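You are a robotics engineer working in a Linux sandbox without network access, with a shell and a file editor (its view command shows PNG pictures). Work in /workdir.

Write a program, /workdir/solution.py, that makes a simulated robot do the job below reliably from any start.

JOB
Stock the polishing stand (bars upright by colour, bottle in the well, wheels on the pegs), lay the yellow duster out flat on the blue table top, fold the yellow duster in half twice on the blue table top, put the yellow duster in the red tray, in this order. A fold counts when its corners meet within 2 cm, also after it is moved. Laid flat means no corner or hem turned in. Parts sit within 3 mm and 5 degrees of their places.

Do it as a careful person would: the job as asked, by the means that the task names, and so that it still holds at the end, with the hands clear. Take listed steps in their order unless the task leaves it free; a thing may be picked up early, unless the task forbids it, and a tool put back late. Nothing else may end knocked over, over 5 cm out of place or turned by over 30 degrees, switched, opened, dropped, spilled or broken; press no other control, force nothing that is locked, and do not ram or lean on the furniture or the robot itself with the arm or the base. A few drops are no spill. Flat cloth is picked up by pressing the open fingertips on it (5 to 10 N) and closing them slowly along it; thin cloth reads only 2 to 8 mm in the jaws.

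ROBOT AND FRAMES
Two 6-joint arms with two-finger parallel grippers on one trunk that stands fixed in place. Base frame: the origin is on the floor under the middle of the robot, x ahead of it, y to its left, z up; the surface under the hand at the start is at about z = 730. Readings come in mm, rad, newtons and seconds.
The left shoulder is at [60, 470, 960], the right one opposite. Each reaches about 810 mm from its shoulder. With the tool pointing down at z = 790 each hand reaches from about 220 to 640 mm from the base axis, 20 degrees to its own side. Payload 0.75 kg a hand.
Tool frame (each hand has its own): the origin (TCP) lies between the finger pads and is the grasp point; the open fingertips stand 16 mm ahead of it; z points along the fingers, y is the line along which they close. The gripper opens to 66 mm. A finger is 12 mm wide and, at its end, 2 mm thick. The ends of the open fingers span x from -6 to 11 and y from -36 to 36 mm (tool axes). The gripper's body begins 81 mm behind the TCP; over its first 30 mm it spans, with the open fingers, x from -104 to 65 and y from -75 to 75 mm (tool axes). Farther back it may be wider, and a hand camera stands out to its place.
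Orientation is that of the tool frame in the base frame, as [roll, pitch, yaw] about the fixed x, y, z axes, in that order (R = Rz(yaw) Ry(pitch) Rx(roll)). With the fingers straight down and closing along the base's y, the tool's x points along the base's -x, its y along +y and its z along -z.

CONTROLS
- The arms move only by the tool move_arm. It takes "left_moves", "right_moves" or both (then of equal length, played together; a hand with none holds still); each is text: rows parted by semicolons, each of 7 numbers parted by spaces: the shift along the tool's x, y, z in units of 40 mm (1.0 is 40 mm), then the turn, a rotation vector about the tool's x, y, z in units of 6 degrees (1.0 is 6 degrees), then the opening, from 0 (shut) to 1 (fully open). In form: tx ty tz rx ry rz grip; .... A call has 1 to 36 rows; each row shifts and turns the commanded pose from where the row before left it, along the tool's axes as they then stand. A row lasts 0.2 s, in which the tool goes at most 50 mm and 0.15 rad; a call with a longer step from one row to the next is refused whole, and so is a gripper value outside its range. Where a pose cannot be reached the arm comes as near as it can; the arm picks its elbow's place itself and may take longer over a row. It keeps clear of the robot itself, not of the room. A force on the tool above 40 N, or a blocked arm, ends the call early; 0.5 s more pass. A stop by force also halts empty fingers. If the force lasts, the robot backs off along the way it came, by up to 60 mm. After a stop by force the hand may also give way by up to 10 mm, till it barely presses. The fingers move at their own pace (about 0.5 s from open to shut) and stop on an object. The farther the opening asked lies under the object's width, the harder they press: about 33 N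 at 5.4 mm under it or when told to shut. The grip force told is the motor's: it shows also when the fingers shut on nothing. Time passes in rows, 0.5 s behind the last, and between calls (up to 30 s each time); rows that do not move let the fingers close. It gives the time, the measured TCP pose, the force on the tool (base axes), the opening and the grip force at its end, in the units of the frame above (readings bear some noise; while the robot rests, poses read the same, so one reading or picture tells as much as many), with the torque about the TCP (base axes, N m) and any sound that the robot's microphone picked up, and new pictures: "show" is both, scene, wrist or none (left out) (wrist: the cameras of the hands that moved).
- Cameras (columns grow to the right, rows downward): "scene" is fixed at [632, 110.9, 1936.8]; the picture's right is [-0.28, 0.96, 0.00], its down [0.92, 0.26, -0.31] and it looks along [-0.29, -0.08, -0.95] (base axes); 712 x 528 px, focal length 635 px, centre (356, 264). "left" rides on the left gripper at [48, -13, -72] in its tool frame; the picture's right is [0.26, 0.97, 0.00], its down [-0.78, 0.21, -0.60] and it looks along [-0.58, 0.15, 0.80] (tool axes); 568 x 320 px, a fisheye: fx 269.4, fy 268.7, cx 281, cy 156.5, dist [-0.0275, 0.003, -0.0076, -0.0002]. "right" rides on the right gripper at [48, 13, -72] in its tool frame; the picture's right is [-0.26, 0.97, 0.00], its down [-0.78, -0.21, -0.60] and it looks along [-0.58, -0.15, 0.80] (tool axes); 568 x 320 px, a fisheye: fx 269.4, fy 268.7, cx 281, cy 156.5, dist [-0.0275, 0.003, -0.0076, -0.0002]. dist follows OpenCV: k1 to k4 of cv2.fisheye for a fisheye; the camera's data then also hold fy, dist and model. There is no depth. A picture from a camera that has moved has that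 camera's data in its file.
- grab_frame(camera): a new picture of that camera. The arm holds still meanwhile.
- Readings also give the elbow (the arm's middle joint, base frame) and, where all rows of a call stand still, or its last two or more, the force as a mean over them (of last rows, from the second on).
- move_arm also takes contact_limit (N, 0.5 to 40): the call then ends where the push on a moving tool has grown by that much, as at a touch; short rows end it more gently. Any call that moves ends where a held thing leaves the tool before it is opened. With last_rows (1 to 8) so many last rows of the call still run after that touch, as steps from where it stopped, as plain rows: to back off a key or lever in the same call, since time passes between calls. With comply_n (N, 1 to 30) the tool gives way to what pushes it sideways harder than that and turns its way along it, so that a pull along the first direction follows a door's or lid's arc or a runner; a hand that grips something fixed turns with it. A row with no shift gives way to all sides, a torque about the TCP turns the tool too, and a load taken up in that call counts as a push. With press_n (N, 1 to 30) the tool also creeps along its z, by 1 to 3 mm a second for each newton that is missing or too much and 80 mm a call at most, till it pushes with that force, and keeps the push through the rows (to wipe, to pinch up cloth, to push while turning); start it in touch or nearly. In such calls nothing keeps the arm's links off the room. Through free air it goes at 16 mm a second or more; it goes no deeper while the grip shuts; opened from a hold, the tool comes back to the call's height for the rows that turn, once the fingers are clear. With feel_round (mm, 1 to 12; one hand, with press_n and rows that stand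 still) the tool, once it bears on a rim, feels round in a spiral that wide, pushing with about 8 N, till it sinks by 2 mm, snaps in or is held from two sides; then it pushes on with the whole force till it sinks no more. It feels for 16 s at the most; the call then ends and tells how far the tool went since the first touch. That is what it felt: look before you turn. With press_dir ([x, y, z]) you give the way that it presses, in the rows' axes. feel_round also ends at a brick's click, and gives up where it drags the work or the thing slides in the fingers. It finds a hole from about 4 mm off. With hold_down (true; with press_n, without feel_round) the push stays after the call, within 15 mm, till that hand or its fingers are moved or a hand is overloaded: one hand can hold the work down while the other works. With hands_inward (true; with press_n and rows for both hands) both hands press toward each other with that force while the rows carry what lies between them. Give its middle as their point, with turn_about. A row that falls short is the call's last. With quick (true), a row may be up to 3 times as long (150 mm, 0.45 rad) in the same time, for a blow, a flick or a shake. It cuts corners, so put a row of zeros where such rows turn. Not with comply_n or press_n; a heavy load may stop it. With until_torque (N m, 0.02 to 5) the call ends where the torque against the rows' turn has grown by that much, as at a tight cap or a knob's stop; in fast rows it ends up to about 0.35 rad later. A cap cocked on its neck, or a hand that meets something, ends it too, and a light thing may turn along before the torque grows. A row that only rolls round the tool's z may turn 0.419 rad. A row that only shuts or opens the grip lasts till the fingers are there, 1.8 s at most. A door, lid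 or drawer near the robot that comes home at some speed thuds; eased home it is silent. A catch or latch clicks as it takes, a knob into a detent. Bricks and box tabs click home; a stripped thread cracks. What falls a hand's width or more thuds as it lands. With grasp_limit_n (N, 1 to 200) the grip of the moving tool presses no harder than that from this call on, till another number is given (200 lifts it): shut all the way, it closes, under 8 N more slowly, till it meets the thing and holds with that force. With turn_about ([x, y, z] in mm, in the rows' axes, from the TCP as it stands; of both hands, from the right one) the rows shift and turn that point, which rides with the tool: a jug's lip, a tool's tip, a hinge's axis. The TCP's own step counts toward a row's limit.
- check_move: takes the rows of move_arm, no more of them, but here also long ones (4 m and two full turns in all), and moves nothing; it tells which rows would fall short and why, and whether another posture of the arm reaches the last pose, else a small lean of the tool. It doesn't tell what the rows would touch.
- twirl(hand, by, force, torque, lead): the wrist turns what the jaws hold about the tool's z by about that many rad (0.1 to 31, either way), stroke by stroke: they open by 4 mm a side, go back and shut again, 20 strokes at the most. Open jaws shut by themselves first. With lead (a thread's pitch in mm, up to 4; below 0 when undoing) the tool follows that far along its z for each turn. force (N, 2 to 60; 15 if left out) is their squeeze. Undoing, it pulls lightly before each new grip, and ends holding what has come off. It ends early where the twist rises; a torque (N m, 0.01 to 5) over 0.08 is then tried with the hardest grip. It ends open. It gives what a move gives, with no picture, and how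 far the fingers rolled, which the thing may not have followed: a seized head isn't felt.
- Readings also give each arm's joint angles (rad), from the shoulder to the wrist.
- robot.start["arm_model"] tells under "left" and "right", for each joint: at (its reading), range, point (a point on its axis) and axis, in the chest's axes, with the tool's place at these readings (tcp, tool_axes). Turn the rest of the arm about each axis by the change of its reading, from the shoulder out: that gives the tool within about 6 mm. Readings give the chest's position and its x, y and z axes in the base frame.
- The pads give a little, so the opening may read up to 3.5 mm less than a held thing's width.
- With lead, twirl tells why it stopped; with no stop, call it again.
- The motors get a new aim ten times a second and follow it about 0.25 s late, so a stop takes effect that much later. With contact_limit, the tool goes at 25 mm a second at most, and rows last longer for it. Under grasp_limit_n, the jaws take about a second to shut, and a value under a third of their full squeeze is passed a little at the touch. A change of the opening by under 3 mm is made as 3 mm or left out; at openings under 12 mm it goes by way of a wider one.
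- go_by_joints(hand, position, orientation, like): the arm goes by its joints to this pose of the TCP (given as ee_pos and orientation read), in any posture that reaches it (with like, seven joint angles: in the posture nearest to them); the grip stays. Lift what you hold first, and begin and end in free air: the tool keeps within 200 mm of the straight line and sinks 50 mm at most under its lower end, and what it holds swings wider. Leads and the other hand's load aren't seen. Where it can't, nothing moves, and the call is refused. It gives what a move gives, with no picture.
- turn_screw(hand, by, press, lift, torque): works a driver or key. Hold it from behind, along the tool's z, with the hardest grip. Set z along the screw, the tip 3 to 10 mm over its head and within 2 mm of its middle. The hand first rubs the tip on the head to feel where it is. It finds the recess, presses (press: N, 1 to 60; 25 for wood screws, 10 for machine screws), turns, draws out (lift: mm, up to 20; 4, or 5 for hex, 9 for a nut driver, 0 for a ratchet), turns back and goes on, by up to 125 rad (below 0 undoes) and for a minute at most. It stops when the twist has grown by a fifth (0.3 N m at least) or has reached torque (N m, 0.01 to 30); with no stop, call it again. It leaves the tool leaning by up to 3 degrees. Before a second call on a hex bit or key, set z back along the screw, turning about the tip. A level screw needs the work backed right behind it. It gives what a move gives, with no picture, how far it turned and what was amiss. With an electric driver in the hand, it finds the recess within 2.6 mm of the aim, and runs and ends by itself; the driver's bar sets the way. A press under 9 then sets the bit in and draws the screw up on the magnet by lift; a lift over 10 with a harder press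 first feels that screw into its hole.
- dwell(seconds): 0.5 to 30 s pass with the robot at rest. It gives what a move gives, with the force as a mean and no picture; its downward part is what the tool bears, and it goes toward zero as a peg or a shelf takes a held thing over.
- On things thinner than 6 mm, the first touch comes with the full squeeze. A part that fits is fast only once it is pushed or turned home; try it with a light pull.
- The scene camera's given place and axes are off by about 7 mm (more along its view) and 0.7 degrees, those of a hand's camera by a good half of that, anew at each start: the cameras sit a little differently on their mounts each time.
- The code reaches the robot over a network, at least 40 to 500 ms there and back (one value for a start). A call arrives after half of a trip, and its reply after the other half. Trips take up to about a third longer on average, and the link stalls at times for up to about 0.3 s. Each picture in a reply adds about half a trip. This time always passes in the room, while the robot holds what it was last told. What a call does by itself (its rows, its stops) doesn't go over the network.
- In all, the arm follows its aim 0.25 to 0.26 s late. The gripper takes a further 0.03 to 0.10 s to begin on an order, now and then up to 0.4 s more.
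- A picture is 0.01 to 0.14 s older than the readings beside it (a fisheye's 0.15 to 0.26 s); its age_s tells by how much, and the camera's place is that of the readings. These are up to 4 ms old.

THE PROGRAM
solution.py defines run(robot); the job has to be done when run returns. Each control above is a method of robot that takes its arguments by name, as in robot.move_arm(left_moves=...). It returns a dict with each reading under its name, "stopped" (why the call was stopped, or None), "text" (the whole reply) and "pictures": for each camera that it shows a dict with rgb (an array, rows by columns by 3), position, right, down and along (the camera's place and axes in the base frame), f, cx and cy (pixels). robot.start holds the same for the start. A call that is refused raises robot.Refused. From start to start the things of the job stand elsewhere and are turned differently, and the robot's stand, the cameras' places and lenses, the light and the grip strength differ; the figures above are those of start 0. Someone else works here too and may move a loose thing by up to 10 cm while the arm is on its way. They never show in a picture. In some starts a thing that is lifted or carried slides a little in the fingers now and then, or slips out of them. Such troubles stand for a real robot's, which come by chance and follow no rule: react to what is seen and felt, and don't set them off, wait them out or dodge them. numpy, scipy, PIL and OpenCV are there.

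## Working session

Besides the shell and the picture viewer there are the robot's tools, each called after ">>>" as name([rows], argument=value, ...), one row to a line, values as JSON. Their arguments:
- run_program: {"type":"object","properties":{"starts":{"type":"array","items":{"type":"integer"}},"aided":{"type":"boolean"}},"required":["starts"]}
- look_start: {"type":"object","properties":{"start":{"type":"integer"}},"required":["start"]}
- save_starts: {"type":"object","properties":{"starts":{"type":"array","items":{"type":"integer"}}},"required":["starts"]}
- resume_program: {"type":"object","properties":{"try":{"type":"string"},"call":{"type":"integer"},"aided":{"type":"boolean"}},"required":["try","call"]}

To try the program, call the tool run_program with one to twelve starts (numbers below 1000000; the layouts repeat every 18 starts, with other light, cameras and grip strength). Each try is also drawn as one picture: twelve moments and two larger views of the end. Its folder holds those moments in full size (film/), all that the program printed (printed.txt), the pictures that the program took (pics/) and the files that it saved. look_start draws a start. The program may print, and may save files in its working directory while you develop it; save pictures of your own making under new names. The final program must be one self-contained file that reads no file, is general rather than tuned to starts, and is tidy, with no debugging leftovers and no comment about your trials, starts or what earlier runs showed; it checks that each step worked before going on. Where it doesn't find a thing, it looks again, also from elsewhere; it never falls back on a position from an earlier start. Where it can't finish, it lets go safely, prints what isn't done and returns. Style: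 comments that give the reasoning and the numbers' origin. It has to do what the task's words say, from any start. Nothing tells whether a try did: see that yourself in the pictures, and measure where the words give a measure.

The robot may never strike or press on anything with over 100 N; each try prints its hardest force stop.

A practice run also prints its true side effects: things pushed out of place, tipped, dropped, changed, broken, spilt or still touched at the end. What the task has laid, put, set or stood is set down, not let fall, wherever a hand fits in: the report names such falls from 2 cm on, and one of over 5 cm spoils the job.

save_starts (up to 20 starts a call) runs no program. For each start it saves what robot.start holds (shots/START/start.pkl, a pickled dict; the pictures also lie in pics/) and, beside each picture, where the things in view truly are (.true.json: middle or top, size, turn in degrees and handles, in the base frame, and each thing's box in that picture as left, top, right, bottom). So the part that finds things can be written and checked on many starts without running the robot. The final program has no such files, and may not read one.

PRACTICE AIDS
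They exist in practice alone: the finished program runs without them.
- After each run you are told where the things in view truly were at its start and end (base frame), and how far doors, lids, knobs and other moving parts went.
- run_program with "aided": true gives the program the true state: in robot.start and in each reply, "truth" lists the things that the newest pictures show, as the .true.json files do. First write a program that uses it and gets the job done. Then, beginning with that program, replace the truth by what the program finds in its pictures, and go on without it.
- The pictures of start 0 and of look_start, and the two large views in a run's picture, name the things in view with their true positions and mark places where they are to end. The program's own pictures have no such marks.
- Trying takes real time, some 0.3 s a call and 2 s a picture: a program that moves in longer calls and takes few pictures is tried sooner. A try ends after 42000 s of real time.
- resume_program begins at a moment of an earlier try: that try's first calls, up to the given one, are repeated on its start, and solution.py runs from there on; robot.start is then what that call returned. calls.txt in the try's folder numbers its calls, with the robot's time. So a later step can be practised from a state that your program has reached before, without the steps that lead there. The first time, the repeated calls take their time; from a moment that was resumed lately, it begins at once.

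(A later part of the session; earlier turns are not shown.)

```bash
cd /workdir/dev && DONE=TII python3 t26.py 039_start16:299 039_start17:314 039_start12:196,215 039_start3:230 2>&1 | cut -c1-150
```

```text
== 039_start16 299 L 0.5 [(287, True, np.float64(0.8), -1), (285, True, np.float64(0.8), 86), (254, False, np.float64(0.8), -98), (253, False, np.floa
   HEM [253.7 248.4] [246.1 -44.3] -12.00
   pressed right [264.3 -28.8 730. ] heading 88.52 lean 0.00
   pressed left [266.5 233.  730. ] heading -91.48 lean 0.00
   run 265.00 258.85
   JUMP left 0.57
   JUMP right 0.52
== 039_start17 314 L 0.5 [(284, True, np.float64(0.9), -87), (239, False, np.float64(0.9), 178), (280, True, np.float64(0.5), 0), (263, False, np.floa
   HEM [258.9 378.8] [262.5  93.3] -12.00
   pressed left [272.2 364.5 730. ] heading -89.29 lean 0.00
   pressed right [273.1 107.9 730. ] heading 90.71 lean 12.00
   run 265.00 253.60
   CARRY TIGHT right 4.80 0.06
   JUMP left 0.76
== 039_start12 196 W 0.2 [(164, False, np.float64(0.8), -37), (120, False, np.float64(0.8), 69)]
   HEM [345.9  25. ] [443.9 156.8] 0.76
   pressed right [363.9  31.3 730. ] heading 53.35 lean 18.00
   pressed left [442.2 141.4 730. ] heading 53.35 lean 12.00
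   run 264.46 132.08
   JUMP left 0.57
   JUMP right 0.64
== 039_start12 215 W 0.6 [(240, False, np.float64(0.3), 89), (220, False, np.float64(0.3), -85), (172, False, np.float64(0.3), -1), (237, False, np.fl
   HEM [ 268.3 -113.1] [ 507.9 -118.8] 0.30
   pressed left [ 281.9 -100.7  730. ] heading -91.37 lean 12.00
   pressed right [ 492.9 -116.9  730. ] heading 16.63 lean 6.00
   run 264.46 208.62
   CARRY TIGHT right 6.50 0.23
   JUMP left 0.55
== 039_start3 230 W 0.6 [(240, False, np.float64(0.9), -31), (166, False, np.float64(0.6), -21), (128, False, np.float64(0.6), -179), (256, False, np.
   HEM [455.6 332.8] [331.5 127.4] 0.88
   pressed right [346.  134.6 730. ] heading 58.87 lean 30.00
   pressed left [456.6 313.8 730. ] heading 58.87 lean 0.00
   run 265.00 207.62
   CARRY TIGHT right 1.27 0.05
   JUMP left 0.7
```

>>> resume_program(try="039_start16", call=318, aided=true)

```text
start 16: the program ran to its end; ended at 847 s after 55 calls; force stops 0; side effects: none; picture: runs/043_start16/film.png
truly, at the start (base frame, mm): compound bar middle [360.0, -129.0, 766.0], turned 3.0 degrees; compound bar middle [372.0, -204.0, 766.0], turned -154.0 degrees; compound bar middle [310.0, -19.0, 766.0], turned -135.0 degrees; felt wheel middle [278.0, -126.0, 739.0], turned 48.0 degrees; felt wheel middle [266.0, -218.0, 739.0], turned 81.0 degrees; felt wheel middle [254.0, -313.0, 739.0], turned 100.0 degrees; polish bottle middle [352.0, -348.0, 770.0], turned 39.0 degrees; yellow duster middle [416.0, 105.0, 744.0], its own corners [[435.0, 77.0, 731.0], [417.0, -27.0, 731.0], [353.0, 119.0, 752.0], [447.0, 214.0, 732.0]], 32% lying open; blue table top top [442.0, 80.0, 730.0], turned 90.0 degrees; red tray top [400.0, 375.0, 734.0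], turned 90.0 degrees; red tray middle [400.0, 375.0, 742.0], turned -90.0 degrees
truly, at the end (base frame, mm): compound bar middle [512.0, -142.0, 774.0], turned -92.0 degrees; compound bar middle [513.0, -202.0, 774.0], turned -90.0 degrees; compound bar middle [513.0, -263.0, 774.0], turned -90.0 degrees; felt wheel middle [450.0, -147.0, 747.0], turned -19.0 degrees; felt wheel middle [450.0, -314.0, 747.0], turned 90.0 degrees; felt wheel middle [450.0, -230.0, 747.0], turned 97.0 degrees; polish bottle middle [511.0, -330.0, 778.0], turned 58.0 degrees; yellow duster middle [386.0, 82.0, 732.0], its own corners [[247.0, 225.0, 731.0], [255.0, -66.0, 733.0], [538.0, -59.0, 731.0], [495.0, 190.0, 732.0]], 96% lying open; blue table top top [442.0, 80.0, 730.0], turned 90.0 degrees; red tray top [400.0, 375.0, 734.0], turned 90.0 degrees; brown spares box left lid wing middle [282.0, -685.0, 731.0], turned to 0.0 degrees (shut 90.0, open 0.0); brown spares box lid middle [378.0, -688.0, 731.0], turned to 0.0 degrees (shut 90.0, open 0.0); brown spares box lid flap middle [378.0, -587.0, 731.0], turned to 0.0 degrees (shut 90.0, open 0.0); white tray middle [142.0, 682.0, 740.0], turned 0.0 degrees; brown spares box left back ear middle [272.0, -795.0, 731.0], turned to 0.0 degrees (shut 90.0, open 0.0); brown spares box back wall middle [378.0, -795.0, 731.0], turned to -0.0 degrees (shut 90.0, open 0.0)
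truly, parts that move: brown spares box left lid wing turns from 90 (shut) to 0 (open) degrees: 0 at the start, 0 to 0 on the way, 0 at the end; brown spares box lid turns from 90 (shut) to 0 (open) degrees: 0 at the start, 0 to 0 on the way, 0 at the end; brown spares box lid flap turns from 90 (shut) to 0 (open) degrees: 0 at the start, 0 to 0 on the way, 0 at the end; brown spares box left back ear turns from 90 (shut) to 0 (open) degrees: 0 at the start, 0 to 0 on the way, 0 at the end; brown spares box back wall turns from 90 (shut) to 0 (open) degrees: -0 at the start, -0 to -0 on the way, -0 at the end; brown spares box right lid wing turns from 90 (shut) to 0 (open) degrees: 0 at the start, 0 to 0 on the way, 0 at the end
```

```bash
cd /workdir; python3 dev/lg.py 043 'CLOTH|pinched|run|TIGHT|Error|STOP|TEXT' 160; python3 dev/sv.py 5 1.4 "043:tag=SPREAD"
```

```text
== 043_start16
0 resumed /workdir/runs/039_start16/ck318.pkl 0.53
319 SPREAD? [[240,227,2],[246,-60,1],[468,-72,4],[470,220,1]] sides [287,222,292,230] top 13 open 0.87
327 SPREAD? [[425,235,1],[247,3,2],[449,-90,1],[538,145,3]] sides [292,222,251,144] top 29 open 0.73
332 pinched right [0.6 6.1 4.5] [-2.8 -6.2 9.1] 2.20
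337 pinched left [ 1.6 -1.4 -0.2] [ 1.4 -1. 8.9] 3.20
337 run 265 229
339 sheet [[330,209,317],[324,-61,294],[318,-98,72],[308,181,56]] sides [271,225,280,263] top 332 open 0.12
341 laid [[270,213,10],[265,-65,2],[546,-66,1],[500,185,2]] sides [278,281,255,232] top 25 open 0.93
346 SPREAD? [[245,213,1],[262,-75,2],[546,-66,1],[500,185,2]] sides [289,284,255,257] top 13 open 0.96
354 SPREAD? [[521,243,1],[258,122,3],[300,-68,1],[536,23,2]] sides [290,195,253,221] top 28 open 0.75
359 pinched right [1. 7.7 6.6] [-3.2 -5.5 8.6] 4.20
364 pinched left [ 2.5 -3.7 -0.2] [-0.6 1. 8.2] 4.60
364 run 265 251
366 sheet [[333,220,322],[327,-66,309],[350,-101,97],[314,160,74]] sides [286,216,264,256] top 336 open 0.15
368 laid [[272,224,9],[274,-63,2],[538,-59,1],[495,190,2]] sides [287,264,253,226] top 24 open 0.92
373 SPREAD? [[247,225,1],[255,-66,3],[538,-59,1],[495,190,2]] sides [291,283,253,250] top 14 open 0.96
```

View /workdir/v/a.png

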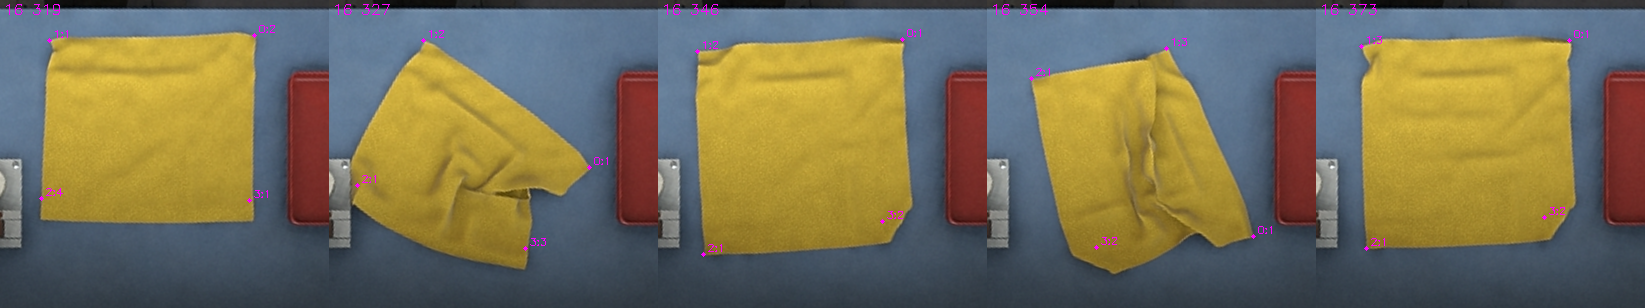

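```bash
cd /workdir && sed -n '338,341p;365,368p' runs/043_start16/calls.txt; cd dev; cat > t30.py <<'EOF'
from dry import *
w=restore('/workdir/runs/039_start16/ck299.pkl'); c=cloth_in(load('/workdir/runs/039_start16/v299.pkl'))
l,m=w.next_move(c,'TII'); m()
P=w.log[-2]
for arm,path in P.items():
    print(arm.name,len(path))
    for p in w.log[-3][arm][-1:]+path[:7]: print(np.round(p(PINCH)-(0,0,730)), np.round(arm.solve(p),2), round(np.arccos(-p.R[2,2])/DEG))
EOF
python3 t30.py; python3 - <<'EOF'
import pickle
d=pickle.load(open('/workdir/shots/0/start.pkl','rb')); print(d.keys()); print(d['arm_model']['left'].keys()); print(d['text'][:300])
EOF
```

```text
338 744.7 s move_arm
339 744.8 s grab_frame
340 748.8 s move_arm
341 748.9 s grab_frame
365 827.6 s move_arm
366 827.6 s grab_frame
367 831.6 s move_arm
368 831.7 s grab_frame
   HEM [253.7 248.4] [246.1 -44.3] -12.00
   run 265.00 258.85
   JUMP left 0.57
   JUMP right 0.52
left 15
[327. 210. 318.] [-0.8  0.1  1.5 -0.   1.6  1. ] 0
[442. 210. 300.] [-0.6  0.3  1.2  0.   1.6  1.2] 3
[537. 210. 320.] [-0.5  0.6  0.6  0.   1.8  1.3] 9
[502. 210. 282.] [-0.5  0.5  0.9  0.   1.6  1.3] 3
[487. 210. 150.] [-0.6  0.6  1.3  0.   1.3  1.3] 0
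[478. 210. 147.] [-0.6  0.6  1.3  0.   1.3  1.3] 0
[452. 210. 139.] [-0.6  0.5  1.5  0.   1.2  1.3] 0
[426. 210. 131.] [-0.6  0.4  1.6  0.   1.1  1.2] 0
right 15
[327. -49. 318.] [ 1.   0.3  1.2 -0.   1.3 -0.8] 18
[442. -49. 300.] [ 0.8  0.5  1.  -0.   1.2 -1. ] 24
[537. -49. 320.] [ 0.7  0.7  0.5 -0.   1.4 -1.1] 30
[502. -49. 282.] [ 0.8  0.6  0.8 -0.   1.3 -1.1] 24
[487. -49. 150.] [ 0.8  0.7  1.1 -0.   1.1 -1.1] 18
[478. -49. 147.] [ 0.8  0.8  0.9 -0.   1.2 -1. ] 12
[452. -49. 139.] [ 0.8  0.8  0.9 -0.   1.3 -1. ] 6
[426. -49. 131.] [ 0.9  0.8  0.9  0.   1.4 -0.9] 0
dict_keys(['stopped', 'text', 'time', 'left_ee_pos', 'left_orientation', 'left_contact_force', 'left_ft_torque', 'left_width', 'left_gripper_force', 'left_joint angles', 'left_elbow', 'right_ee_pos', 'right_orientation', 'right_contact_force', 'right_ft_torque', 'right_width', 'right_gripper_force', 'right_joint angles', 'right_elbow', 'chest position', 'chest axes', 'pictures', 'arm_model'])
dict_keys(['at', 'range', 'point', 'axis', 'slides', 'tcp', 'tool_axes'])
time: 0.0
left_ee_pos: [376.5, 179.4, 978.0]
left_orientation: [3.131, -0.01, 3.138]
left_contact_force: [0.2, -0.2, 0.6]
left_ft_torque: [0.02, 0.0, 0.01]
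left_width: 65.9
left_gripper_force: 0.1
left_joint angles: [0.744, 0.272, 0.0, 1.484, 0.0, 1.401, 0.74]
left_elbow: [161.9, 377.1, 1232.8]
righ
```

```bash
cd /workdir
cat > dev/main_h3.py <<'EOF'
def run(robot):
    w = Folder(Spy(robot)); arm = w.left
    home = tips_at(at((400, 300), 320), -30 * DEG, 10 * DEG)
    w.play({arm: arm.swing(home)}); q0 = arm.solve(home)
    def timed(dq, n=8):
        path = [arm.forward(q0 + np.array(dq) * (k % 2 == 0)) for k in range(n)]
        t = w.robot.last['time']; w.play({arm: path}, quick=True)
        note(dq, round(norm(path[0].p - home.p)), 'row time %.3f' % ((w.robot.last['time'] - t - base) / n))
    t = w.robot.last['time']; w.hold_still({arm: 66}, 8); base = w.robot.last['time'] - t - 1.6; note('base', base)
    for dq in ([.15,0,0,0,0,0],[.3,0,0,0,0,0],[0,-.2,0,0,0,0],[0,-.35,.15,0,0,0],[0,0,-.2,0,0,0],[0,0,-.3,0,.3,0],[0,.1,-.4,0,.3,0],[0,.25,-.55,0,.3,0],
               [0,0,0,0,-.25,0],[0,0,0,0,-.4,0],[0,0,0,.35,0,0],[0,0,0,0,0,.4]):
        timed(dq)
EOF
./b.sh main_h3
```

```text
(no output)
```

>>> run_program(starts=[0], aided=true)

```text
start 0: the program ran to its end; ended at 37 s after 14 calls; force stops 0; side effects: none; picture: runs/044_start0/film.png
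truly, at the start (base frame, mm): compound bar middle [380.0, -221.0, 766.0], turned -118.0 degrees; compound bar middle [386.0, -277.0, 766.0], turned 44.0 degrees; compound bar middle [316.0, 28.0, 766.0], turned 109.0 degrees; felt wheel middle [332.0, -69.0, 739.0], turned 58.0 degrees; felt wheel middle [305.0, -216.0, 739.0], turned 76.0 degrees; felt wheel middle [303.0, -331.0, 739.0], turned 110.0 degrees; polish bottle middle [433.0, -381.0, 770.0], turned -48.0 degrees; yellow duster middle [505.0, 97.0, 750.0], its own corners [[527.0, 59.0, 731.0], [508.0, -37.0, 733.0], [458.0, 104.0, 799.0], [561.0, 197.0, 731.0]], 30% lying open; blue table top top [493.0, 80.0, 730.0], turned 90.0 degrees; red tray top [450.0, 375.0, 734.0], turned 90.0 degrees; red tray middle [450.0, 375.0, 742.0], turned -90.0 degrees
truly, at the end (base frame, mm): compound bar middle [380.0, -221.0, 766.0], turned -118.0 degrees; compound bar middle [386.0, -277.0, 766.0], turned 44.0 degrees; compound bar middle [316.0, 28.0, 766.0], turned 109.0 degrees; felt wheel middle [332.0, -69.0, 739.0], turned 58.0 degrees; felt wheel middle [305.0, -216.0, 739.0], turned 76.0 degrees; felt wheel middle [303.0, -331.0, 739.0], turned 110.0 degrees; polish bottle middle [433.0, -381.0, 770.0], turned -48.0 degrees; yellow duster middle [505.0, 97.0, 750.0], its own corners [[527.0, 59.0, 731.0], [508.0, -37.0, 733.0], [458.0, 104.0, 799.0], [561.0, 197.0, 731.0]], 30% lying open; blue table top top [493.0, 80.0, 730.0], turned 90.0 degrees; red tray top [450.0, 375.0, 734.0], turned 90.0 degrees; red tray middle [450.0, 375.0, 742.0], turned -90.0 degrees
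```

```bash
cd /workdir && cat runs/044_start0/out.txt | cut -c1-200
```

```text
[2 5s 3w] base 1.00
[3 7s 4w] [0.15, 0, 0, 0, 0, 0] 57 row time 0.188
[4 10s 6w] [0.3, 0, 0, 0, 0, 0] 114 row time 0.200
[5 12s 8w] [0, -0.2, 0, 0, 0, 0] 79 row time 0.200
[6 15s 9w] [0, -0.35, 0.15, 0, 0, 0] 101 row time 0.200
[7 18s 11w] [0, 0, -0.2, 0, 0, 0] 77 row time 0.200
[8 20s 13w] [0, 0, -0.3, 0, 0.3, 0] 90 row time 0.188
[9 23s 14w] [0, 0.1, -0.4, 0, 0.3, 0] 84 row time 0.200
[10 26s 17w] [0, 0.25, -0.55, 0, 0.3, 0] 90 row time 0.300
[11 29s 19w] [0, 0, 0, 0, -0.25, 0] 50 row time 0.188
[12 31s 20w] [0, 0, 0, 0, -0.4, 0] 79 row time 0.212
[13 34s 22w] [0, 0, 0, 0.35, 0, 0] 69 row time 0.188
[14 37s 24w] [0, 0, 0, 0, 0, 0.4] 0 row time 0.225
```

```bash
cd /workdir
python3 - <<'EOF'
p='/workdir/src/60_hands.py'; s=open(p).read()
a=s.index("def flinging"); b=s.index("class Pincher")
s=s[:a]+'''def flinging(end, way, start, run, length):
    """The points, one for each row, at which the fingertips fling out what hangs `length` below them, and lay it down.

    Let straight down, its lower end would as likely turn under as not. So the hands go along `way` for half of its
    swing, from `start` to `run` beyond the `end`, and drop as it whips out ahead of them. Then they draw it back, slowly
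    lest it slide on. The numbers are those that opened the worst curled ends in a model of a hanging chain.
    """
    low = 0.54 * length
    swing = [(start, length + 40), (0.47 * start + 0.53 * run, length + 22), (run, length + 40), (run - 32, min(length, low + 122))]
    drag = paced([(run - 46, low), (0.56 * (run - 46), 0.8 * low), (0.24 * (run - 46), 0.45 * low), (8, 24), (0, 9)], 28)
    return [at(end + step * way, height) for step, height in [*swing, *drag]]


'''+s[b:]
a=s.index("    def carried"); b=s.index("    def carry(self")
s=s[:a]+'''    def carried(self, arm, options, quick_rows):
        """A path through one of each row's poses: it tilts the hand as little and as smoothly as the reach and
        the things around allow. The first row of `options` is where the hand stands."""
        offs = np.array([rotvec(arm.pose.R @ pose.R.T) for pose in options[0]])
        first = np.argmin(norm(offs))
        columns, body = self.obstacles(), hand_points(8)
        change, calm_rows = np.abs(TILTS - TILTS[:, None]), len(options) - 1 - quick_rows
        totals, rows, choices, joints = 9 * change[first], [], [], []
        for k, poses in enumerate(options[1:], 1):
            askew = rot(offs[first] * max(0.0, 1 - k / max(12, 0.6 * calm_rows)))     # what the hand is turned otherwise goes out on the way
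            rows.append([Pose(pose(PINCH) - askew @ pose.R @ PINCH, askew @ pose.R) for pose in poses])
            joints.append(np.array([arm.solve(pose) for pose in rows[-1]]))
            rooms = np.minimum(joints[-1] - arm.low, arm.high - joints[-1]).min(1)
            gaps = np.array([min(columns.clearance(pose(body)), pose(HAND_BODY)[:, 2].min() - TABLE_Z) for pose in rows[-1]])
            steps = change + 99 * (change > (7 if k <= calm_rows else 19) * DEG)
            if k > calm_rows:           # a joint turns 0.4 rad in a row; for more, the row lasts longer
                steps = steps + 20 * (np.abs(joints[-1][:, None] - joints[-2]).max(2) - 0.36).clip(0)
            choices.append((totals + steps).argmin(1))
            totals = (totals + steps).min(1) + 0.3 * np.abs(TILTS) + 100 * (0.05 - rooms).clip(0) + 0.3 * (15 - gaps).clip(0)
        path, k = [], totals.argmin()
        for poses, choice in zip(rows[::-1], choices[::-1]):
            path.insert(0, poses[k])
            k = choice[k]
        gap, room = min(columns.clearance(pose(body)) for pose in path), min(arm.room(pose) for pose in path)
        if gap < 8 or room < 0: note("CARRY TIGHT", arm.name, gap, room)
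        return path

'''+s[b:]
s=s.replace("self.carried(arm, [reaching(arm, *row) for row in rows])}","self.carried(arm, [reaching(arm, *row) for row in rows], len(fling))}")
s=s.replace("for x, y, z, turn, span in stations])","for x, y, z, turn, span in stations], len(fling))")
open(p,'w').write(s)

p='/workdir/src/55_cloth.py'; s=open(p).read()
s=s.replace('''    def __init__(self, start, end, side, whole, chance):
        self.start, self.end, self.whole, self.chance = start, end, whole, chance
''','''    def __init__(self, start, end, side, corners):
        self.start, self.end, self.whole = start, end, len(corners) == 2
        self.chance, self.doubt = max(corner.chance for corner in corners), max(corner.doubt for corner in corners)
''')
s=s.replace("Hem(corner.point, corner.point + run[k], side, False, corner.chance)","Hem(corner.point, corner.point + run[k], side, [corner])")
s=s.replace("Hem(corner.point, partners[0].point, side, True, max(corner.chance, partners[0].chance))","Hem(corner.point, partners[0].point, side, [corner, partners[0]])")
open(p,'w').write(s)
EOF
cat > src/70_duster.py <<'EOF'
# ---------------------------------------------------------------- spreading the duster
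#
# The duster keeps a crease wherever it is bent back sharply. So a corner that may be turned in is never
# pinched, and the piece in the jaws, which can't turn over, always goes in front when the duster is laid.

X, Y = np.eye(2)
# A hem is pinched with one finger on the bare table, so that no strip is left over that could turn under.
HEM_DEPTH, HEM_END = SPAN / 2 - 3.5, 15.0
HANG = SIDE - 14                        # of the duster below two such pinches
TIP_DEPTH, TIP_SPAN = 70.0, 50.0        # a tip that may be anything is pinched this far in
TRAIL = SIDE * 2 ** 0.5 - TIP_DEPTH     # what hangs below such a pinch
ANY_TURN = range(-90, 90, 18)
LONG_GRIP = 185.0
TOE = 15 * DEG                          # bows the hanging duster so that its lower corners point away from the robot


class Spreader(Pincher):
    true_hem = X                        # the direction from the hem that the last lay left free, into the duster

    @property
    def lane(self):
        """From where to where along y the table is free between stand and tray."""
        return self.stand(box_points(*STAND_BOX))[:, 1].max(), self.tray(TRAY)[:, 1].min()

    @property
    def bed(self):
        """The middle of the duster's place: in that lane, as near as platform and table allow."""
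        near = max(PLATFORM_X + 84, self.table.p[0] - TABLE_HALF[0] + 20)
        # The right arm runs out of reach when the table stands far to the left, so keep to the stand's side.
        return np.array([near + SIDE / 2, min(self.lane[0] + SIDE / 2 + 34, np.mean(self.lane))])

    @property
    def farthest(self):
        """How far ahead the fingertips may go, for the rails on the wall."""
        return self.table.p[0] + TABLE_HALF[0] - 46

    def duster(self, height=2.0):
        """The duster's outline in a new picture from above."""
        for _ in range(3):
            view = self.look()
            cloth = cloth_in(view, height)
            if cloth:
                self.find_tray(view)
                return cloth
        raise Lost

    def within_reach(self, middle, apart, toe=0.0):
        """Whether both hands, side by side, can hold the duster so far apart about this point."""
        columns, body = self.obstacles(), hand_points(8)
        return all(any(arm.room(pose) > 0.08 and columns.clearance(pose(body)) > 10 and pose(HAND_BODY)[:, 2].min() > TABLE_Z + 15
                       for pose in reaching(arm, middle + side * apart / 2 * np.r_[Y, 0], -side * np.pi / 2,
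                                            least_lean(apart), self.rolls[arm.name] - side * toe))
                   for arm, side in zip(self.arms, (1, -1)))

    def hem_grip(self, cloth, hem, exact, deeper=0.0, away=False):
        """Both hands' poses as far apart on a hem as they can get, or None. With the hands side by side the
        hem faces the robot, or else `away` from it. An `exact` grip has both corners with the ridges along the hem."""
        stations = [HEM_END, hem.length - HEM_END]
        if not exact:
            stations += [station for trim in (20, 45, 70) for station in (HEM_END + trim, hem.length - HEM_END - trim)
                         if hem.length - trim > LONG_GRIP + 2 * HEM_END]
        options, grips = {}, []
        for arm, station in itertools.product(self.arms, stations):
            at_corner = station < 30 or hem.whole and station > hem.length - 30
            spot = cloth.nearest(hem.start + station * hem.way) + (HEM_DEPTH + deeper) * hem.inward
            turns = (-10, 0, 10) if exact else (-10, 0, 10, 80, 90, 100) if at_corner else (-20, -10, 0, 10, 20, 70, 90, 110)
            options[arm, station] = self.pinch_options(arm, spot, hem.way, turns, SPAN)
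        for left, right in itertools.permutations(stations, 2):
            if (abs(left - right) > min(LONG_GRIP, hem.length - 2 * HEM_END - 1)
                    and (cross(hem.inward, hem.way) * (left - right) < 0) == away):
                pair = self.best_pair(options[self.left, left], options[self.right, right])
                if pair:
                    grips.append((pair[0] - abs(left - right) / 20, *pair[1:]))
        return min(grips, key=lambda grip: grip[0])[1:] if grips else None

    def take_hem(self, hem, grip):
        """Pinch a hem. Returns how far apart to hold the hands, the y for their middle that keeps the duster
        in its lane, and how long it hangs."""
        note("HEM", hem.start, hem.end, hem.chance, hem.doubt)
        apart = self.pinch_both(*grip) - 5
        spare = max(0.0, SIDE - 2 * HEM_END - apart)        # of the held hem, beyond the second hand
        corner_right = norm(tips(self.right)[:2] - hem.start) < hem.length / 2
        self.true_hem = X if spare > 0.8 * SIDE or hem.whole else Y if corner_right else -Y
        return apart, self.bed[1] - spare * (0.45 if corner_right else 0.0), np.hypot(HANG, 0.7 * spare)

    def fling(self, points, apart, toe=0.0):
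        """Lift what both hands hold to the first of the points, take it through the others and let go."""
        here, start = (tips(self.left) + tips(self.right))[:2] / 2, points[0]
        via = at((2 * here + start[:2]) / 3, 0.5 * (start[2] - TABLE_Z))
        self.carry_both([via, start - 45 * UP, start], apart, toe=toe, fling=points[1:])
        cloth_truth(self, "laid")
        self.let_go(*self.arms)

    def lay_back(self, hem, grip):
        """Take the duster by a hem that faces the robot, and lay it on its place from the far edge to the near one."""
        apart, y, length = self.take_hem(hem, grip)
        end, toe = np.array([self.bed[0] - SIDE / 2 + 18, y]), TOE * (apart > LONG_GRIP)
        run = min(265.0, self.farthest - 70 - end[0])
        while run > 200 and not self.within_reach(at(end + run * X, length + 40), apart, toe):
            run -= 5
        note("run", run, apart)
        self.fling(flinging(end, X, run - 230, run, length), apart, toe)

    def lay_forward(self, hem, grip, away):
        """Take the duster by a hem and lay it so that the opposite hem lies before the robot.

        If the held hem faces the robot, this turns the duster over, and that hem is laid back on top of it.
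        """
        apart, y, length = self.take_hem(hem, grip)
        end = np.array([self.bed[0] + SIDE / 2, y])
        start = max(0.0, end[0] - self.farthest + 30)
        while start < 80 and not self.within_reach(at(end - start * X, length + 40), apart):
            start += 5
        points = flinging(end, -X, start, 205, length)
        limit = end[0] - (0 if away else 95)
        while len(points) > 5 and not (points[-1][0] <= limit and self.within_reach(points[-1], apart)
                                       and self.within_reach(at(points[-1], 14), apart) | (not away)):
            points.pop()
        x, height = points[-1][0], points[-1][2] - TABLE_Z
        rest = [(x, 14)] if away else [(x, 0.7 * height), (x - 20, 0.4 * height), (x - 55, 26), (x - 80, 13)]
        note("run", start, apart, x, height)
        if height > 14:
            points += list(paced([points[-1], *(at((x, y), height) for x, height in rest)], 24))[1:]
        self.true_hem = X
        self.fling(points, apart)

    def facing(self, cloth, hem):
        """The turn, and the place for the duster's middle, that bring a hem before both hands; or None."""
        angle = -angle_of(hem.inward)
        outline, ends = ((points - cloth.middle) @ rot_z(angle)[:2, :2].T for points in (cloth.outline, np.array([hem.start, hem.end])))
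        near = self.bed[0] - SIDE / 2 + 8 if hem.length > LONG_GRIP else PLATFORM_X + 135     # close hands lean apart
        goal = np.array([min(near - ends[0, 0], self.farthest + 10 - outline[:, 0].max()), self.lane[0] + 28 - outline[:, 1].min()])
        reach = norm(goal + ends - self.right.shoulder[:2]).min()
        fits = goal[1] + outline[:, 1].max() < self.lane[1] + 10 and reach < 665 and abs(angle) < 75 * DEG    # more crumples it
        return (angle, goal) if fits and (abs(angle) > 10 * DEG or norm(goal - cloth.middle) > 12) else None

    def slide(self, cloth, angle, goal):
        """Press both open fingertips on the duster's middle, and turn and shift it on the table."""
        arm, parts = self.left, eased(max(abs(angle) / 0.1, norm(goal - cloth.middle) / 8))
        heading = bearing(arm, (goal + cloth.middle) / 2) - angle / 2
        for lean in np.arange(0, 37, 9) * DEG:
            path = [tips_at(at(cloth.middle + part * (goal - cloth.middle), 0), heading + part * angle, lean) for part in [0, *parts]]
            if min(arm.room(pose) for pose in [hovering(path[0], 75), *path]) > 0.02:
                break
        note("SLIDE", angle / DEG, cloth.middle, goal)
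        self.touch(arm, path[0], FULL_OPEN, 4)
        self.stroke(arm, [pose.raised(tips(arm)[2] - TABLE_Z) for pose in path[1:]], FULL_OPEN, 4)
        self.go(arm, hovering(arm.pose, FLIGHT), speed=15)
        self.true_hem = X

    def trail(self, cloth, variant):
        """Hang the duster from a point near one of its tips, which untangles it, and lay it out from there."""
        corners = sorted(cloth.corners(), key=lambda corner: -norm(corner.point - cloth.middle) - 60 * corner.chance)
        # It folds most easily along its threads, and those run with the hems.
        spots = [(corner.inside(TIP_DEPTH), -corner.inward, corner.legs if corner.clean else [corner.inward, left_of(corner.inward)])
                 for corner in corners[:3]] + [(cloth.middle, X, [X, Y])]
        spots = spots[variant % len(spots):] + spots
        for arm, (spot, out, ways) in itertools.product(self.arms, spots):
            options = [option for way in ways for option in self.pinch_options(arm, spot, way, (-10, 0, 10), TIP_SPAN)]
            if options:
                break
        # The tip is to go in front, and the wrist has to be able to turn it there.
        turn = self.trail_course() - angle_of(out)
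        pose = min(options, key=lambda option: option[0] + abs(wrap(heading_of(option[1]) + turn + 45 * DEG)), default=(0, None))[1]
        self.pinch(arm, pose, TIP_SPAN)
        if arm is self.left:
            self.lay_trail(-45 * DEG + np.clip(wrap(heading_of(pose) + turn + 45 * DEG), -0.8, 0.8))
        else:                           # only fetch it
            self.carry(arm, [tips(arm) + 380 * UP, at(self.bed - (60, 60), 380)])

    def trail_course(self):
        return max(42 * DEG, np.arccos(min(1.0, (self.farthest - 75 - PLATFORM_X - 130) / TRAIL)))

    def lay_trail(self, heading):
        """Lay what the left hand holds from the near right to the far left. What hangs lowest is always one of
        the duster's own corners, and that comes to lie before both hands."""
        arm, way = self.left, rot_z(self.trail_course())[:2, 0]
        end = np.array([PLATFORM_X + 130, self.bed[1] - 145]) + TRAIL * way
        start, *points = flinging(end, -way, TRAIL - 240, TRAIL - 10, TRAIL + 15)
        self.carry(arm, [at(tips(arm), max(200, tips(arm)[2] - TABLE_Z)), start - 40 * UP, start], heading, fling=points)
        self.let_go(arm)
        self.true_hem = X

    def iron(self, cloth, corners):
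        """Open corners that are turned onto the duster: one fingertip pins it, the other strokes outward."""
        middle = cloth.quad().mean(0)
        for corner in corners:
            out, short = unit(corner - middle), norm(cloth.nearest(corner) - corner)
            out = unit(np.sign(out @ rot_z(angle_of(cloth.frame()[1]))[:2, :2]) @ rot_z(angle_of(cloth.frame()[1]))[:2, :2].T)
            pin = corner - (2 * short + 17) * out           # the corner's tip lies twice as far in as its fold
            options = [(*option, arm) for arm in self.arms
                       for option in self.pinch_options(arm, pin + 25 * out, left_of(out), (-30, -15, 0, 15, 30), 64)]
            note("IRON", corner, short, len(options))
            if options:
                _, pose, arm = min(options, key=lambda option: option[0])
                way = pose.R[:, 1] * np.sign(pose.R[:2, 1] @ out)
                R = rot(2.5 * DEG * np.cross(way, UP)) @ pose.R      # so that the pinning finger bears the load
                self.touch(arm, Pose(at(pin + 10 * out, 0) - 10 * way - R @ PINCH, R), 14, 5)
                widths = np.arange(19, 65, 5.0)
                self.stroke(arm, [arm.pose.moved(way * (width - 14) / 2) for width in widths], widths, 5)
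                self.go(arm, hovering(arm.pose, FLIGHT), speed=15)
                self.park(arm)

    def put_down(self, arm):
        """Lay what one hand holds on the duster's place, clear of stand and tray, and let go."""
        end = self.bed - (SIDE / 2 - 30, 95)
        try:
            if holding(arm) and tips(arm)[2] > TABLE_Z + 60:
                if arm is self.left:
                    return self.lay_trail(None)
                self.carry(arm, [at(end + step * X, height) for step, height in ((190, 300), (120, 220), (20, 60), (0, 12))],
                           heading_of(arm.pose))
        except Lost:
            pass
        self.let_go(arm)

    def release(self):
        """Put down whatever the hands hold, and take them out of the picture. The left has more reach and goes last."""
        if holding(self.left) and self.right.width < 16:
            self.let_go(self.right)
            self.park(self.right)
        for arm in sorted(self.arms, key=holding):
            if arm.width < 16:
                self.put_down(arm)
            self.park(arm)

    def next_move(self, cloth, done):
        """A letter for the move that the duster needs next, and that move. `done` has the letters so far:
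        Trail, Walk along a part of a hem, Lay by a whole hem, Forward, Over, Iron, Rotate, and ! where one failed."""
        failures = done[-6:].count("!")
        lays = "".join(letter for letter in done.split("T")[-1] if letter in "WLFO!")
        share, deeper = cloth.area / SIDE ** 2, 3.0 * (failures % 3)
        # A duster that lies double passes for a smaller one, and a lay by its corners only clamps the layers.
        if not done or lays.endswith("L") and share < 0.74 or len(lays) >= (4 if share < 0.6 else 12):
            return "T", lambda: self.trail(cloth, failures)
        laid_thrice = lays.endswith("LL") and share > 0.8
        if (share > 0.85 or lays.endswith(("O", "F"))) and not done.endswith("II"):
            # Corners that were held end on top. Those that trailed end below, where ironing only sets the crease.
            corners = [corner for corner, short in zip(cloth.quad(), cloth.shortfalls()) if BLUNT <= short < 45
                       and (corner[0] < cloth.middle[0] or laid_thrice and "O" in lays)]
            if corners and not done.endswith("I") or corners and lays.endswith("O"):
                return "I", lambda: self.iron(cloth, corners)
        hems = [hem for hem in cloth.hems() if hem.chance > 0.2]
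        if lays and share < 0.8:
            hems = [hem for hem in hems if hem.inward @ self.true_hem > 0.5] or hems
        for whole in (True, False):
            chosen = sorted((hem for hem in hems if hem.whole == whole), key=lambda hem: max(hem.doubt, 2.5)
                            - min(hem.length, SIDE - 10) / 12 - hem.inward @ self.true_hem - hem.chance)
            for hem in chosen:
                for away, exact in itertools.product((False, True), (True, False) if whole else (False,)):
                    grip = self.hem_grip(cloth, hem, exact, deeper, away) if whole or not away else None
                    if grip and (away or whole and laid_thrice):
                        return "F" if away else "O", lambda: self.lay_forward(hem, grip, away)
                    if grip:
                        return "L" if whole else "W", lambda: self.lay_back(hem, grip)
                    move = self.facing(cloth, hem) if whole and not exact and hem.inward[0] > 0.8 and not done.endswith("R") else None
                    if move:
                        return "R", lambda: self.slide(cloth, *move)
        for hem in chosen if not done.endswith("RR") else ():
            move = self.facing(cloth, hem)
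            if move:
                return "R", lambda: self.slide(cloth, *move)
        return "T", lambda: self.trail(cloth, failures)

    def spread(self, rounds=40):
        """Lay the duster out flat. Returns its outline.

        Trailed, it shows a corner with a stretch of its hems. Held there and at a point of one hem, it hangs
        with that corner's other hem free, and so that shows whole when it is laid. By that it is laid out.
        """
        done = ""
        for _ in range(rounds):
            try:
                cloth = self.duster()
                cloth_truth(self, "SPREAD?")
                note("RECT", cloth.frame()[2], cloth.shortfalls(), cloth.area ** .5, [(round(float(k.doubt), 1), round(float(k.chance), 1)) for k in cloth.corners() if k.doubt < 4.5],
                     [(round(h.length), h.whole) for h in cloth.hems()])
                self.done = done
                checkpoint(self)
                if cloth.flat():
                    return cloth
                letter, move = self.next_move(cloth, done)
                done += letter
                note("DOING", done)
                move()
            except Lost:
                done += "!"
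                note("LOST", done, [l.split(", in ")[1] for l in traceback.format_exc().split("\n") if ", in " in l][1:])
            self.release()
        raise Failed("the duster is not laid out flat")
EOF
./b.sh main_f1; cd dev; cat > t31.py <<'EOF'
"""dry-run next_move with the history that the run had: t31.py run:n,n[:done]"""
from dry import *
import time,dry,os,re
dry.VERB=bool(os.environ.get('V'))
for a in sys.argv[1:]:
    d,ns,*rest=a.split(':'); log=open('/workdir/runs/%s/out.txt'%d).read()
    for f in sorted(glob.glob('/workdir/runs/%s/ck*.pkl'%d)):
        n=f[-7:-4]
        if ns!='all' and n not in ns.split(','): continue
        if not os.path.exists('/workdir/runs/%s/v%s.pkl'%(d,n)): continue
        m=re.search(r'\[%d \S+ \S+\] DOING (\S+)'%int(n),log)
        done=rest[0] if rest else m.group(1)[:-1] if m else 'T'
        w=restore(f); c=cloth_in(load('/workdir/runs/%s/v%s.pkl'%(d,n))); t=time.time()
        if done.rstrip('!I').endswith('W') and 'true_hem' not in w.__dict__: w.true_hem=Y
        l,m=w.next_move(c,done); print('==',d[4:],n,done,'->',l,'%.1fs'%(time.time()-t),'%.2f'%(c.area/SIDE**2),' '.join('%d%s/%d/d%.1f/c%.1f'%(h.length,'W'*h.whole,angle_of(h.inward)/DEG,h.doubt,h.chance) for h in c.hems()[:4]),flush=True)
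        lib.note=lambda *a: note(*[x for x in a if not isinstance(x,np.ndarray) or abs(x).max()>60]) if dry.VERB or 'TIGHT' in a[0] else None
        if os.environ.get('GO'):
            try: m(); w.release()
            except Lost: print('   LOST')
EOF
GO=1 python3 t31.py 039_start0:255,267,286,305 039_start3:all 039_start17:all 039_start12:all 2>&1 | cut -c1-160
```

```text
== start0 255  -> T 0.0s 0.29 125/147/d2.1/c0.7 137/-53/d2.0/c0.5 88/37/d2.1/c0.7 115/140/d3.0/c0.1
== start0 267 T -> F 0.7s 0.40 297W/150/d4.1/c0.8 151/-10/d1.0/c0.8 106/-82/d2.4/c0.8 99/85/d1.0/c0.8
== start0 286 TW -> L 0.1s 0.66 297W/94/d1.5/c0.9 290W/-75/d1.8/c0.4 175/-174/d0.6/c0.9 161/2/d1.5/c0.9
== start0 305 TWL -> T 0.0s 0.50 284W/169/d2.1/c0.9 295W/0/d2.4/c0.2 103/-101/d0.4/c0.9 125/81/d2.1/c0.3
== start3 218  -> T 0.0s 0.29 131/138/d1.9/c0.6 123/130/d3.4/c0.0 111/-165/d3.4/c0.0
== start3 230 T -> W 0.5s 0.51 239/-31/d0.9/c0.9 165/-20/d2.5/c0.6 128/-179/d3.6/c0.6 256/125/d4.0/c0.1
   CARRY TIGHT right 1.29 0.06
== start3 249 TW -> L 0.2s 0.89 282W/9/d2.7/c0.7 257/-173/d1.0/c0.8 255/-87/d0.6/c0.7 145/87/d1.0/c0.8
   CARRY TIGHT right 2.78 0.05
== start3 268 TWL -> F 3.7s 0.82 296W/-173/d1.2/c0.8 265W/90/d1.8/c0.8 242/-2/d1.8/c0.7 221/-79/d1.2/c0.7
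== start3 276 TWLR -> T 0.0s 0.67 279W/-59/d1.5/c0.7 233/145/d0.7/c0.7 228/42/d0.7/c0.7 185/37/d1.5/c0.7
== start3 284 TWLRR -> T 0.0s 0.68 296W/154/d1.4/c0.7 284W/-40/d1.4/c0.7 232/58/d1.4/c0.7 231/54/d1.3/c0.6
== start3 303 TWLRRW -> F 3.1s 0.82 269W/-167/d1.4/c0.7 266W/94/d3.4/c0.7 263W/7/d3.4/c0.7 245/-87/d2.3/c0.7
== start3 322 TWLRRWL -> L 2.0s 0.90 289W/-89/d2.1/c0.9 271W/178/d1.6/c0.9 268W/90/d3.1/c0.5 271W/3/d3.1/c0.4
   CARRY TIGHT right 2.53 0.05
== start3 341 TWLRRWLL -> I 0.0s 0.91 285W/-91/d1.8/c0.9 270W/176/d1.3/c0.9 266W/0/d4.3/c0.8 265W/87/d4.3/c0.7
== start3 360 TWLRRWLLL -> W 4.2s 0.91 282W/-90/d2.0/c0.9 269W/177/d1.3/c0.9 269/87/d1.3/c0.7 253/-1/d2.0/c0.7
   CARRY TIGHT right 2.24 0.05
== start3 368 TWLRRWLLLR -> T 0.0s 0.40 189/-166/d0.7/c0.8 173/-25/d1.6/c0.7 190/-160/d1.3/c0.5 149/77/d1.6/c0.7
== start3 378 TWLRRWLLLRT! -> R 0.2s 0.40 186/-164/d1.2/c0.7 180/-25/d1.6/c0.7 188/-158/d1.3/c0.5 148/78/d1.6/c0.7
== start3 386 TWLRRWLLLRT!R -> W 0.3s 0.42 193/-1/d1.7/c0.7 188/-137/d1.3/c0.7 191/-131/d1.2/c0.6 138/99/d1.7/c0.7
== start17 220  -> T 0.0s 0.29 112/144/d1.1/c0.8 88/39/d1.1/c0.8 158/-36/d3.2/c0.1 150/33/d3.2/c0.1
== start17 232 T -> T 0.3s 0.41 110/86/d4.2/c0.5
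== start17 244 TT -> R 0.4s 0.39 110/6/d1.2/c0.7 87/111/d1.2/c0.7
== start17 252 TTR -> W 0.3s 0.41 116/7/d1.1/c0.5 89/110/d1.1/c0.5 122/-62/d4.4/c0.0
== start17 271 TTRW -> F 1.5s 0.58 280W/82/d1.8/c0.6 173/171/d1.2/c0.6 157/-60/d4.0/c0.6 131/-13/d1.8/c0.6
== start17 279 TTRWR -> L 0.1s 0.59 278W/22/d1.5/c0.4 139/113/d1.3/c0.4 122/-70/d1.5/c0.3 102/-135/d3.0/c0.1
== start17 298 TTRWRL -> L 0.2s 0.96 281W/-86/d3.7/c0.9 217/178/d0.6/c0.9 278W/0/d3.7/c0.5 259/93/d0.6/c0.5
   CARRY TIGHT right 4.90 0.05
== start17 306 TTRWRLI -> L 0.2s 0.96 284W/-86/d3.3/c0.9 229/177/d0.6/c0.9 279W/0/d3.3/c0.5 261/94/d0.6/c0.5
   CARRY TIGHT right 5.05 0.05
== start17 314 TTRWRLII -> L 0.1s 0.97 284W/-86/d3.3/c0.9 238/178/d0.6/c0.9 279W/0/d3.3/c0.5 263/93/d0.7/c0.5
   CARRY TIGHT right 5.04 0.05
== start17 333 TTRWRLIIL -> O 0.1s 0.93 293W/174/d1.0/c0.8 252/87/d1.0/c0.8 284W/-88/d2.4/c0.6 283W/1/d2.4/c0.5
== start17 352 T -> L 0.2s 0.98 295W/177/d1.3/c0.8 282W/85/d1.5/c0.8 284W/-2/d1.5/c0.8 279W/-91/d1.5/c0.8
   CARRY TIGHT right 5.06 0.06
== start17 372 T -> L 0.1s 0.46 293W/-7/d1.5/c0.6 301W/177/d3.7/c0.4 144/84/d0.7/c0.5 126/-98/d1.5/c0.6
   CARRY TIGHT right 5.47 0.05
== start17 391 T -> L 0.1s 0.44 286W/-9/d1.8/c0.7 278W/174/d1.6/c0.7 132/-103/d1.8/c0.7 132/-96/d0.6/c0.7
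   CARRY TIGHT right 5.64 0.06
== start17 409 T -> R 0.9s 0.46 267/175/d1.3/c0.9 280W/-22/d3.2/c0.3 133/144/d0.8/c0.8 131/48/d0.8/c0.8
== start12 184  -> T 0.0s 0.28 155/28/d1.8/c0.5 112/-160/d4.1/c0.0
== start12 196 T -> W 0.2s 0.30 164/-36/d1.4/c0.8 120/69/d1.4/c0.8
== start12 215 TW -> W 0.5s 0.75 239/88/d4.0/c0.3 220/-85/d2.2/c0.3 171/-1/d2.2/c0.3 237/84/d3.2/c0.1
   CARRY TIGHT right 4.77 0.23
== start12 234 TWW -> I 0.0s 0.94 294W/-93/d1.0/c0.9 255/173/d1.0/c0.9 270/3/d0.8/c0.7
== start12 249 T -> L 1.4s 0.98 297W/-92/d1.0/c0.9 286W/0/d2.8/c0.8 262W/178/d2.8/c0.9 287W/92/d2.8/c0.4
== start12 269 T -> L 0.1s 0.52 292W/0/d3.1/c0.9 288W/-178/d1.0/c0.8 143/-94/d0.7/c0.9 141/89/d0.8/c0.8
```

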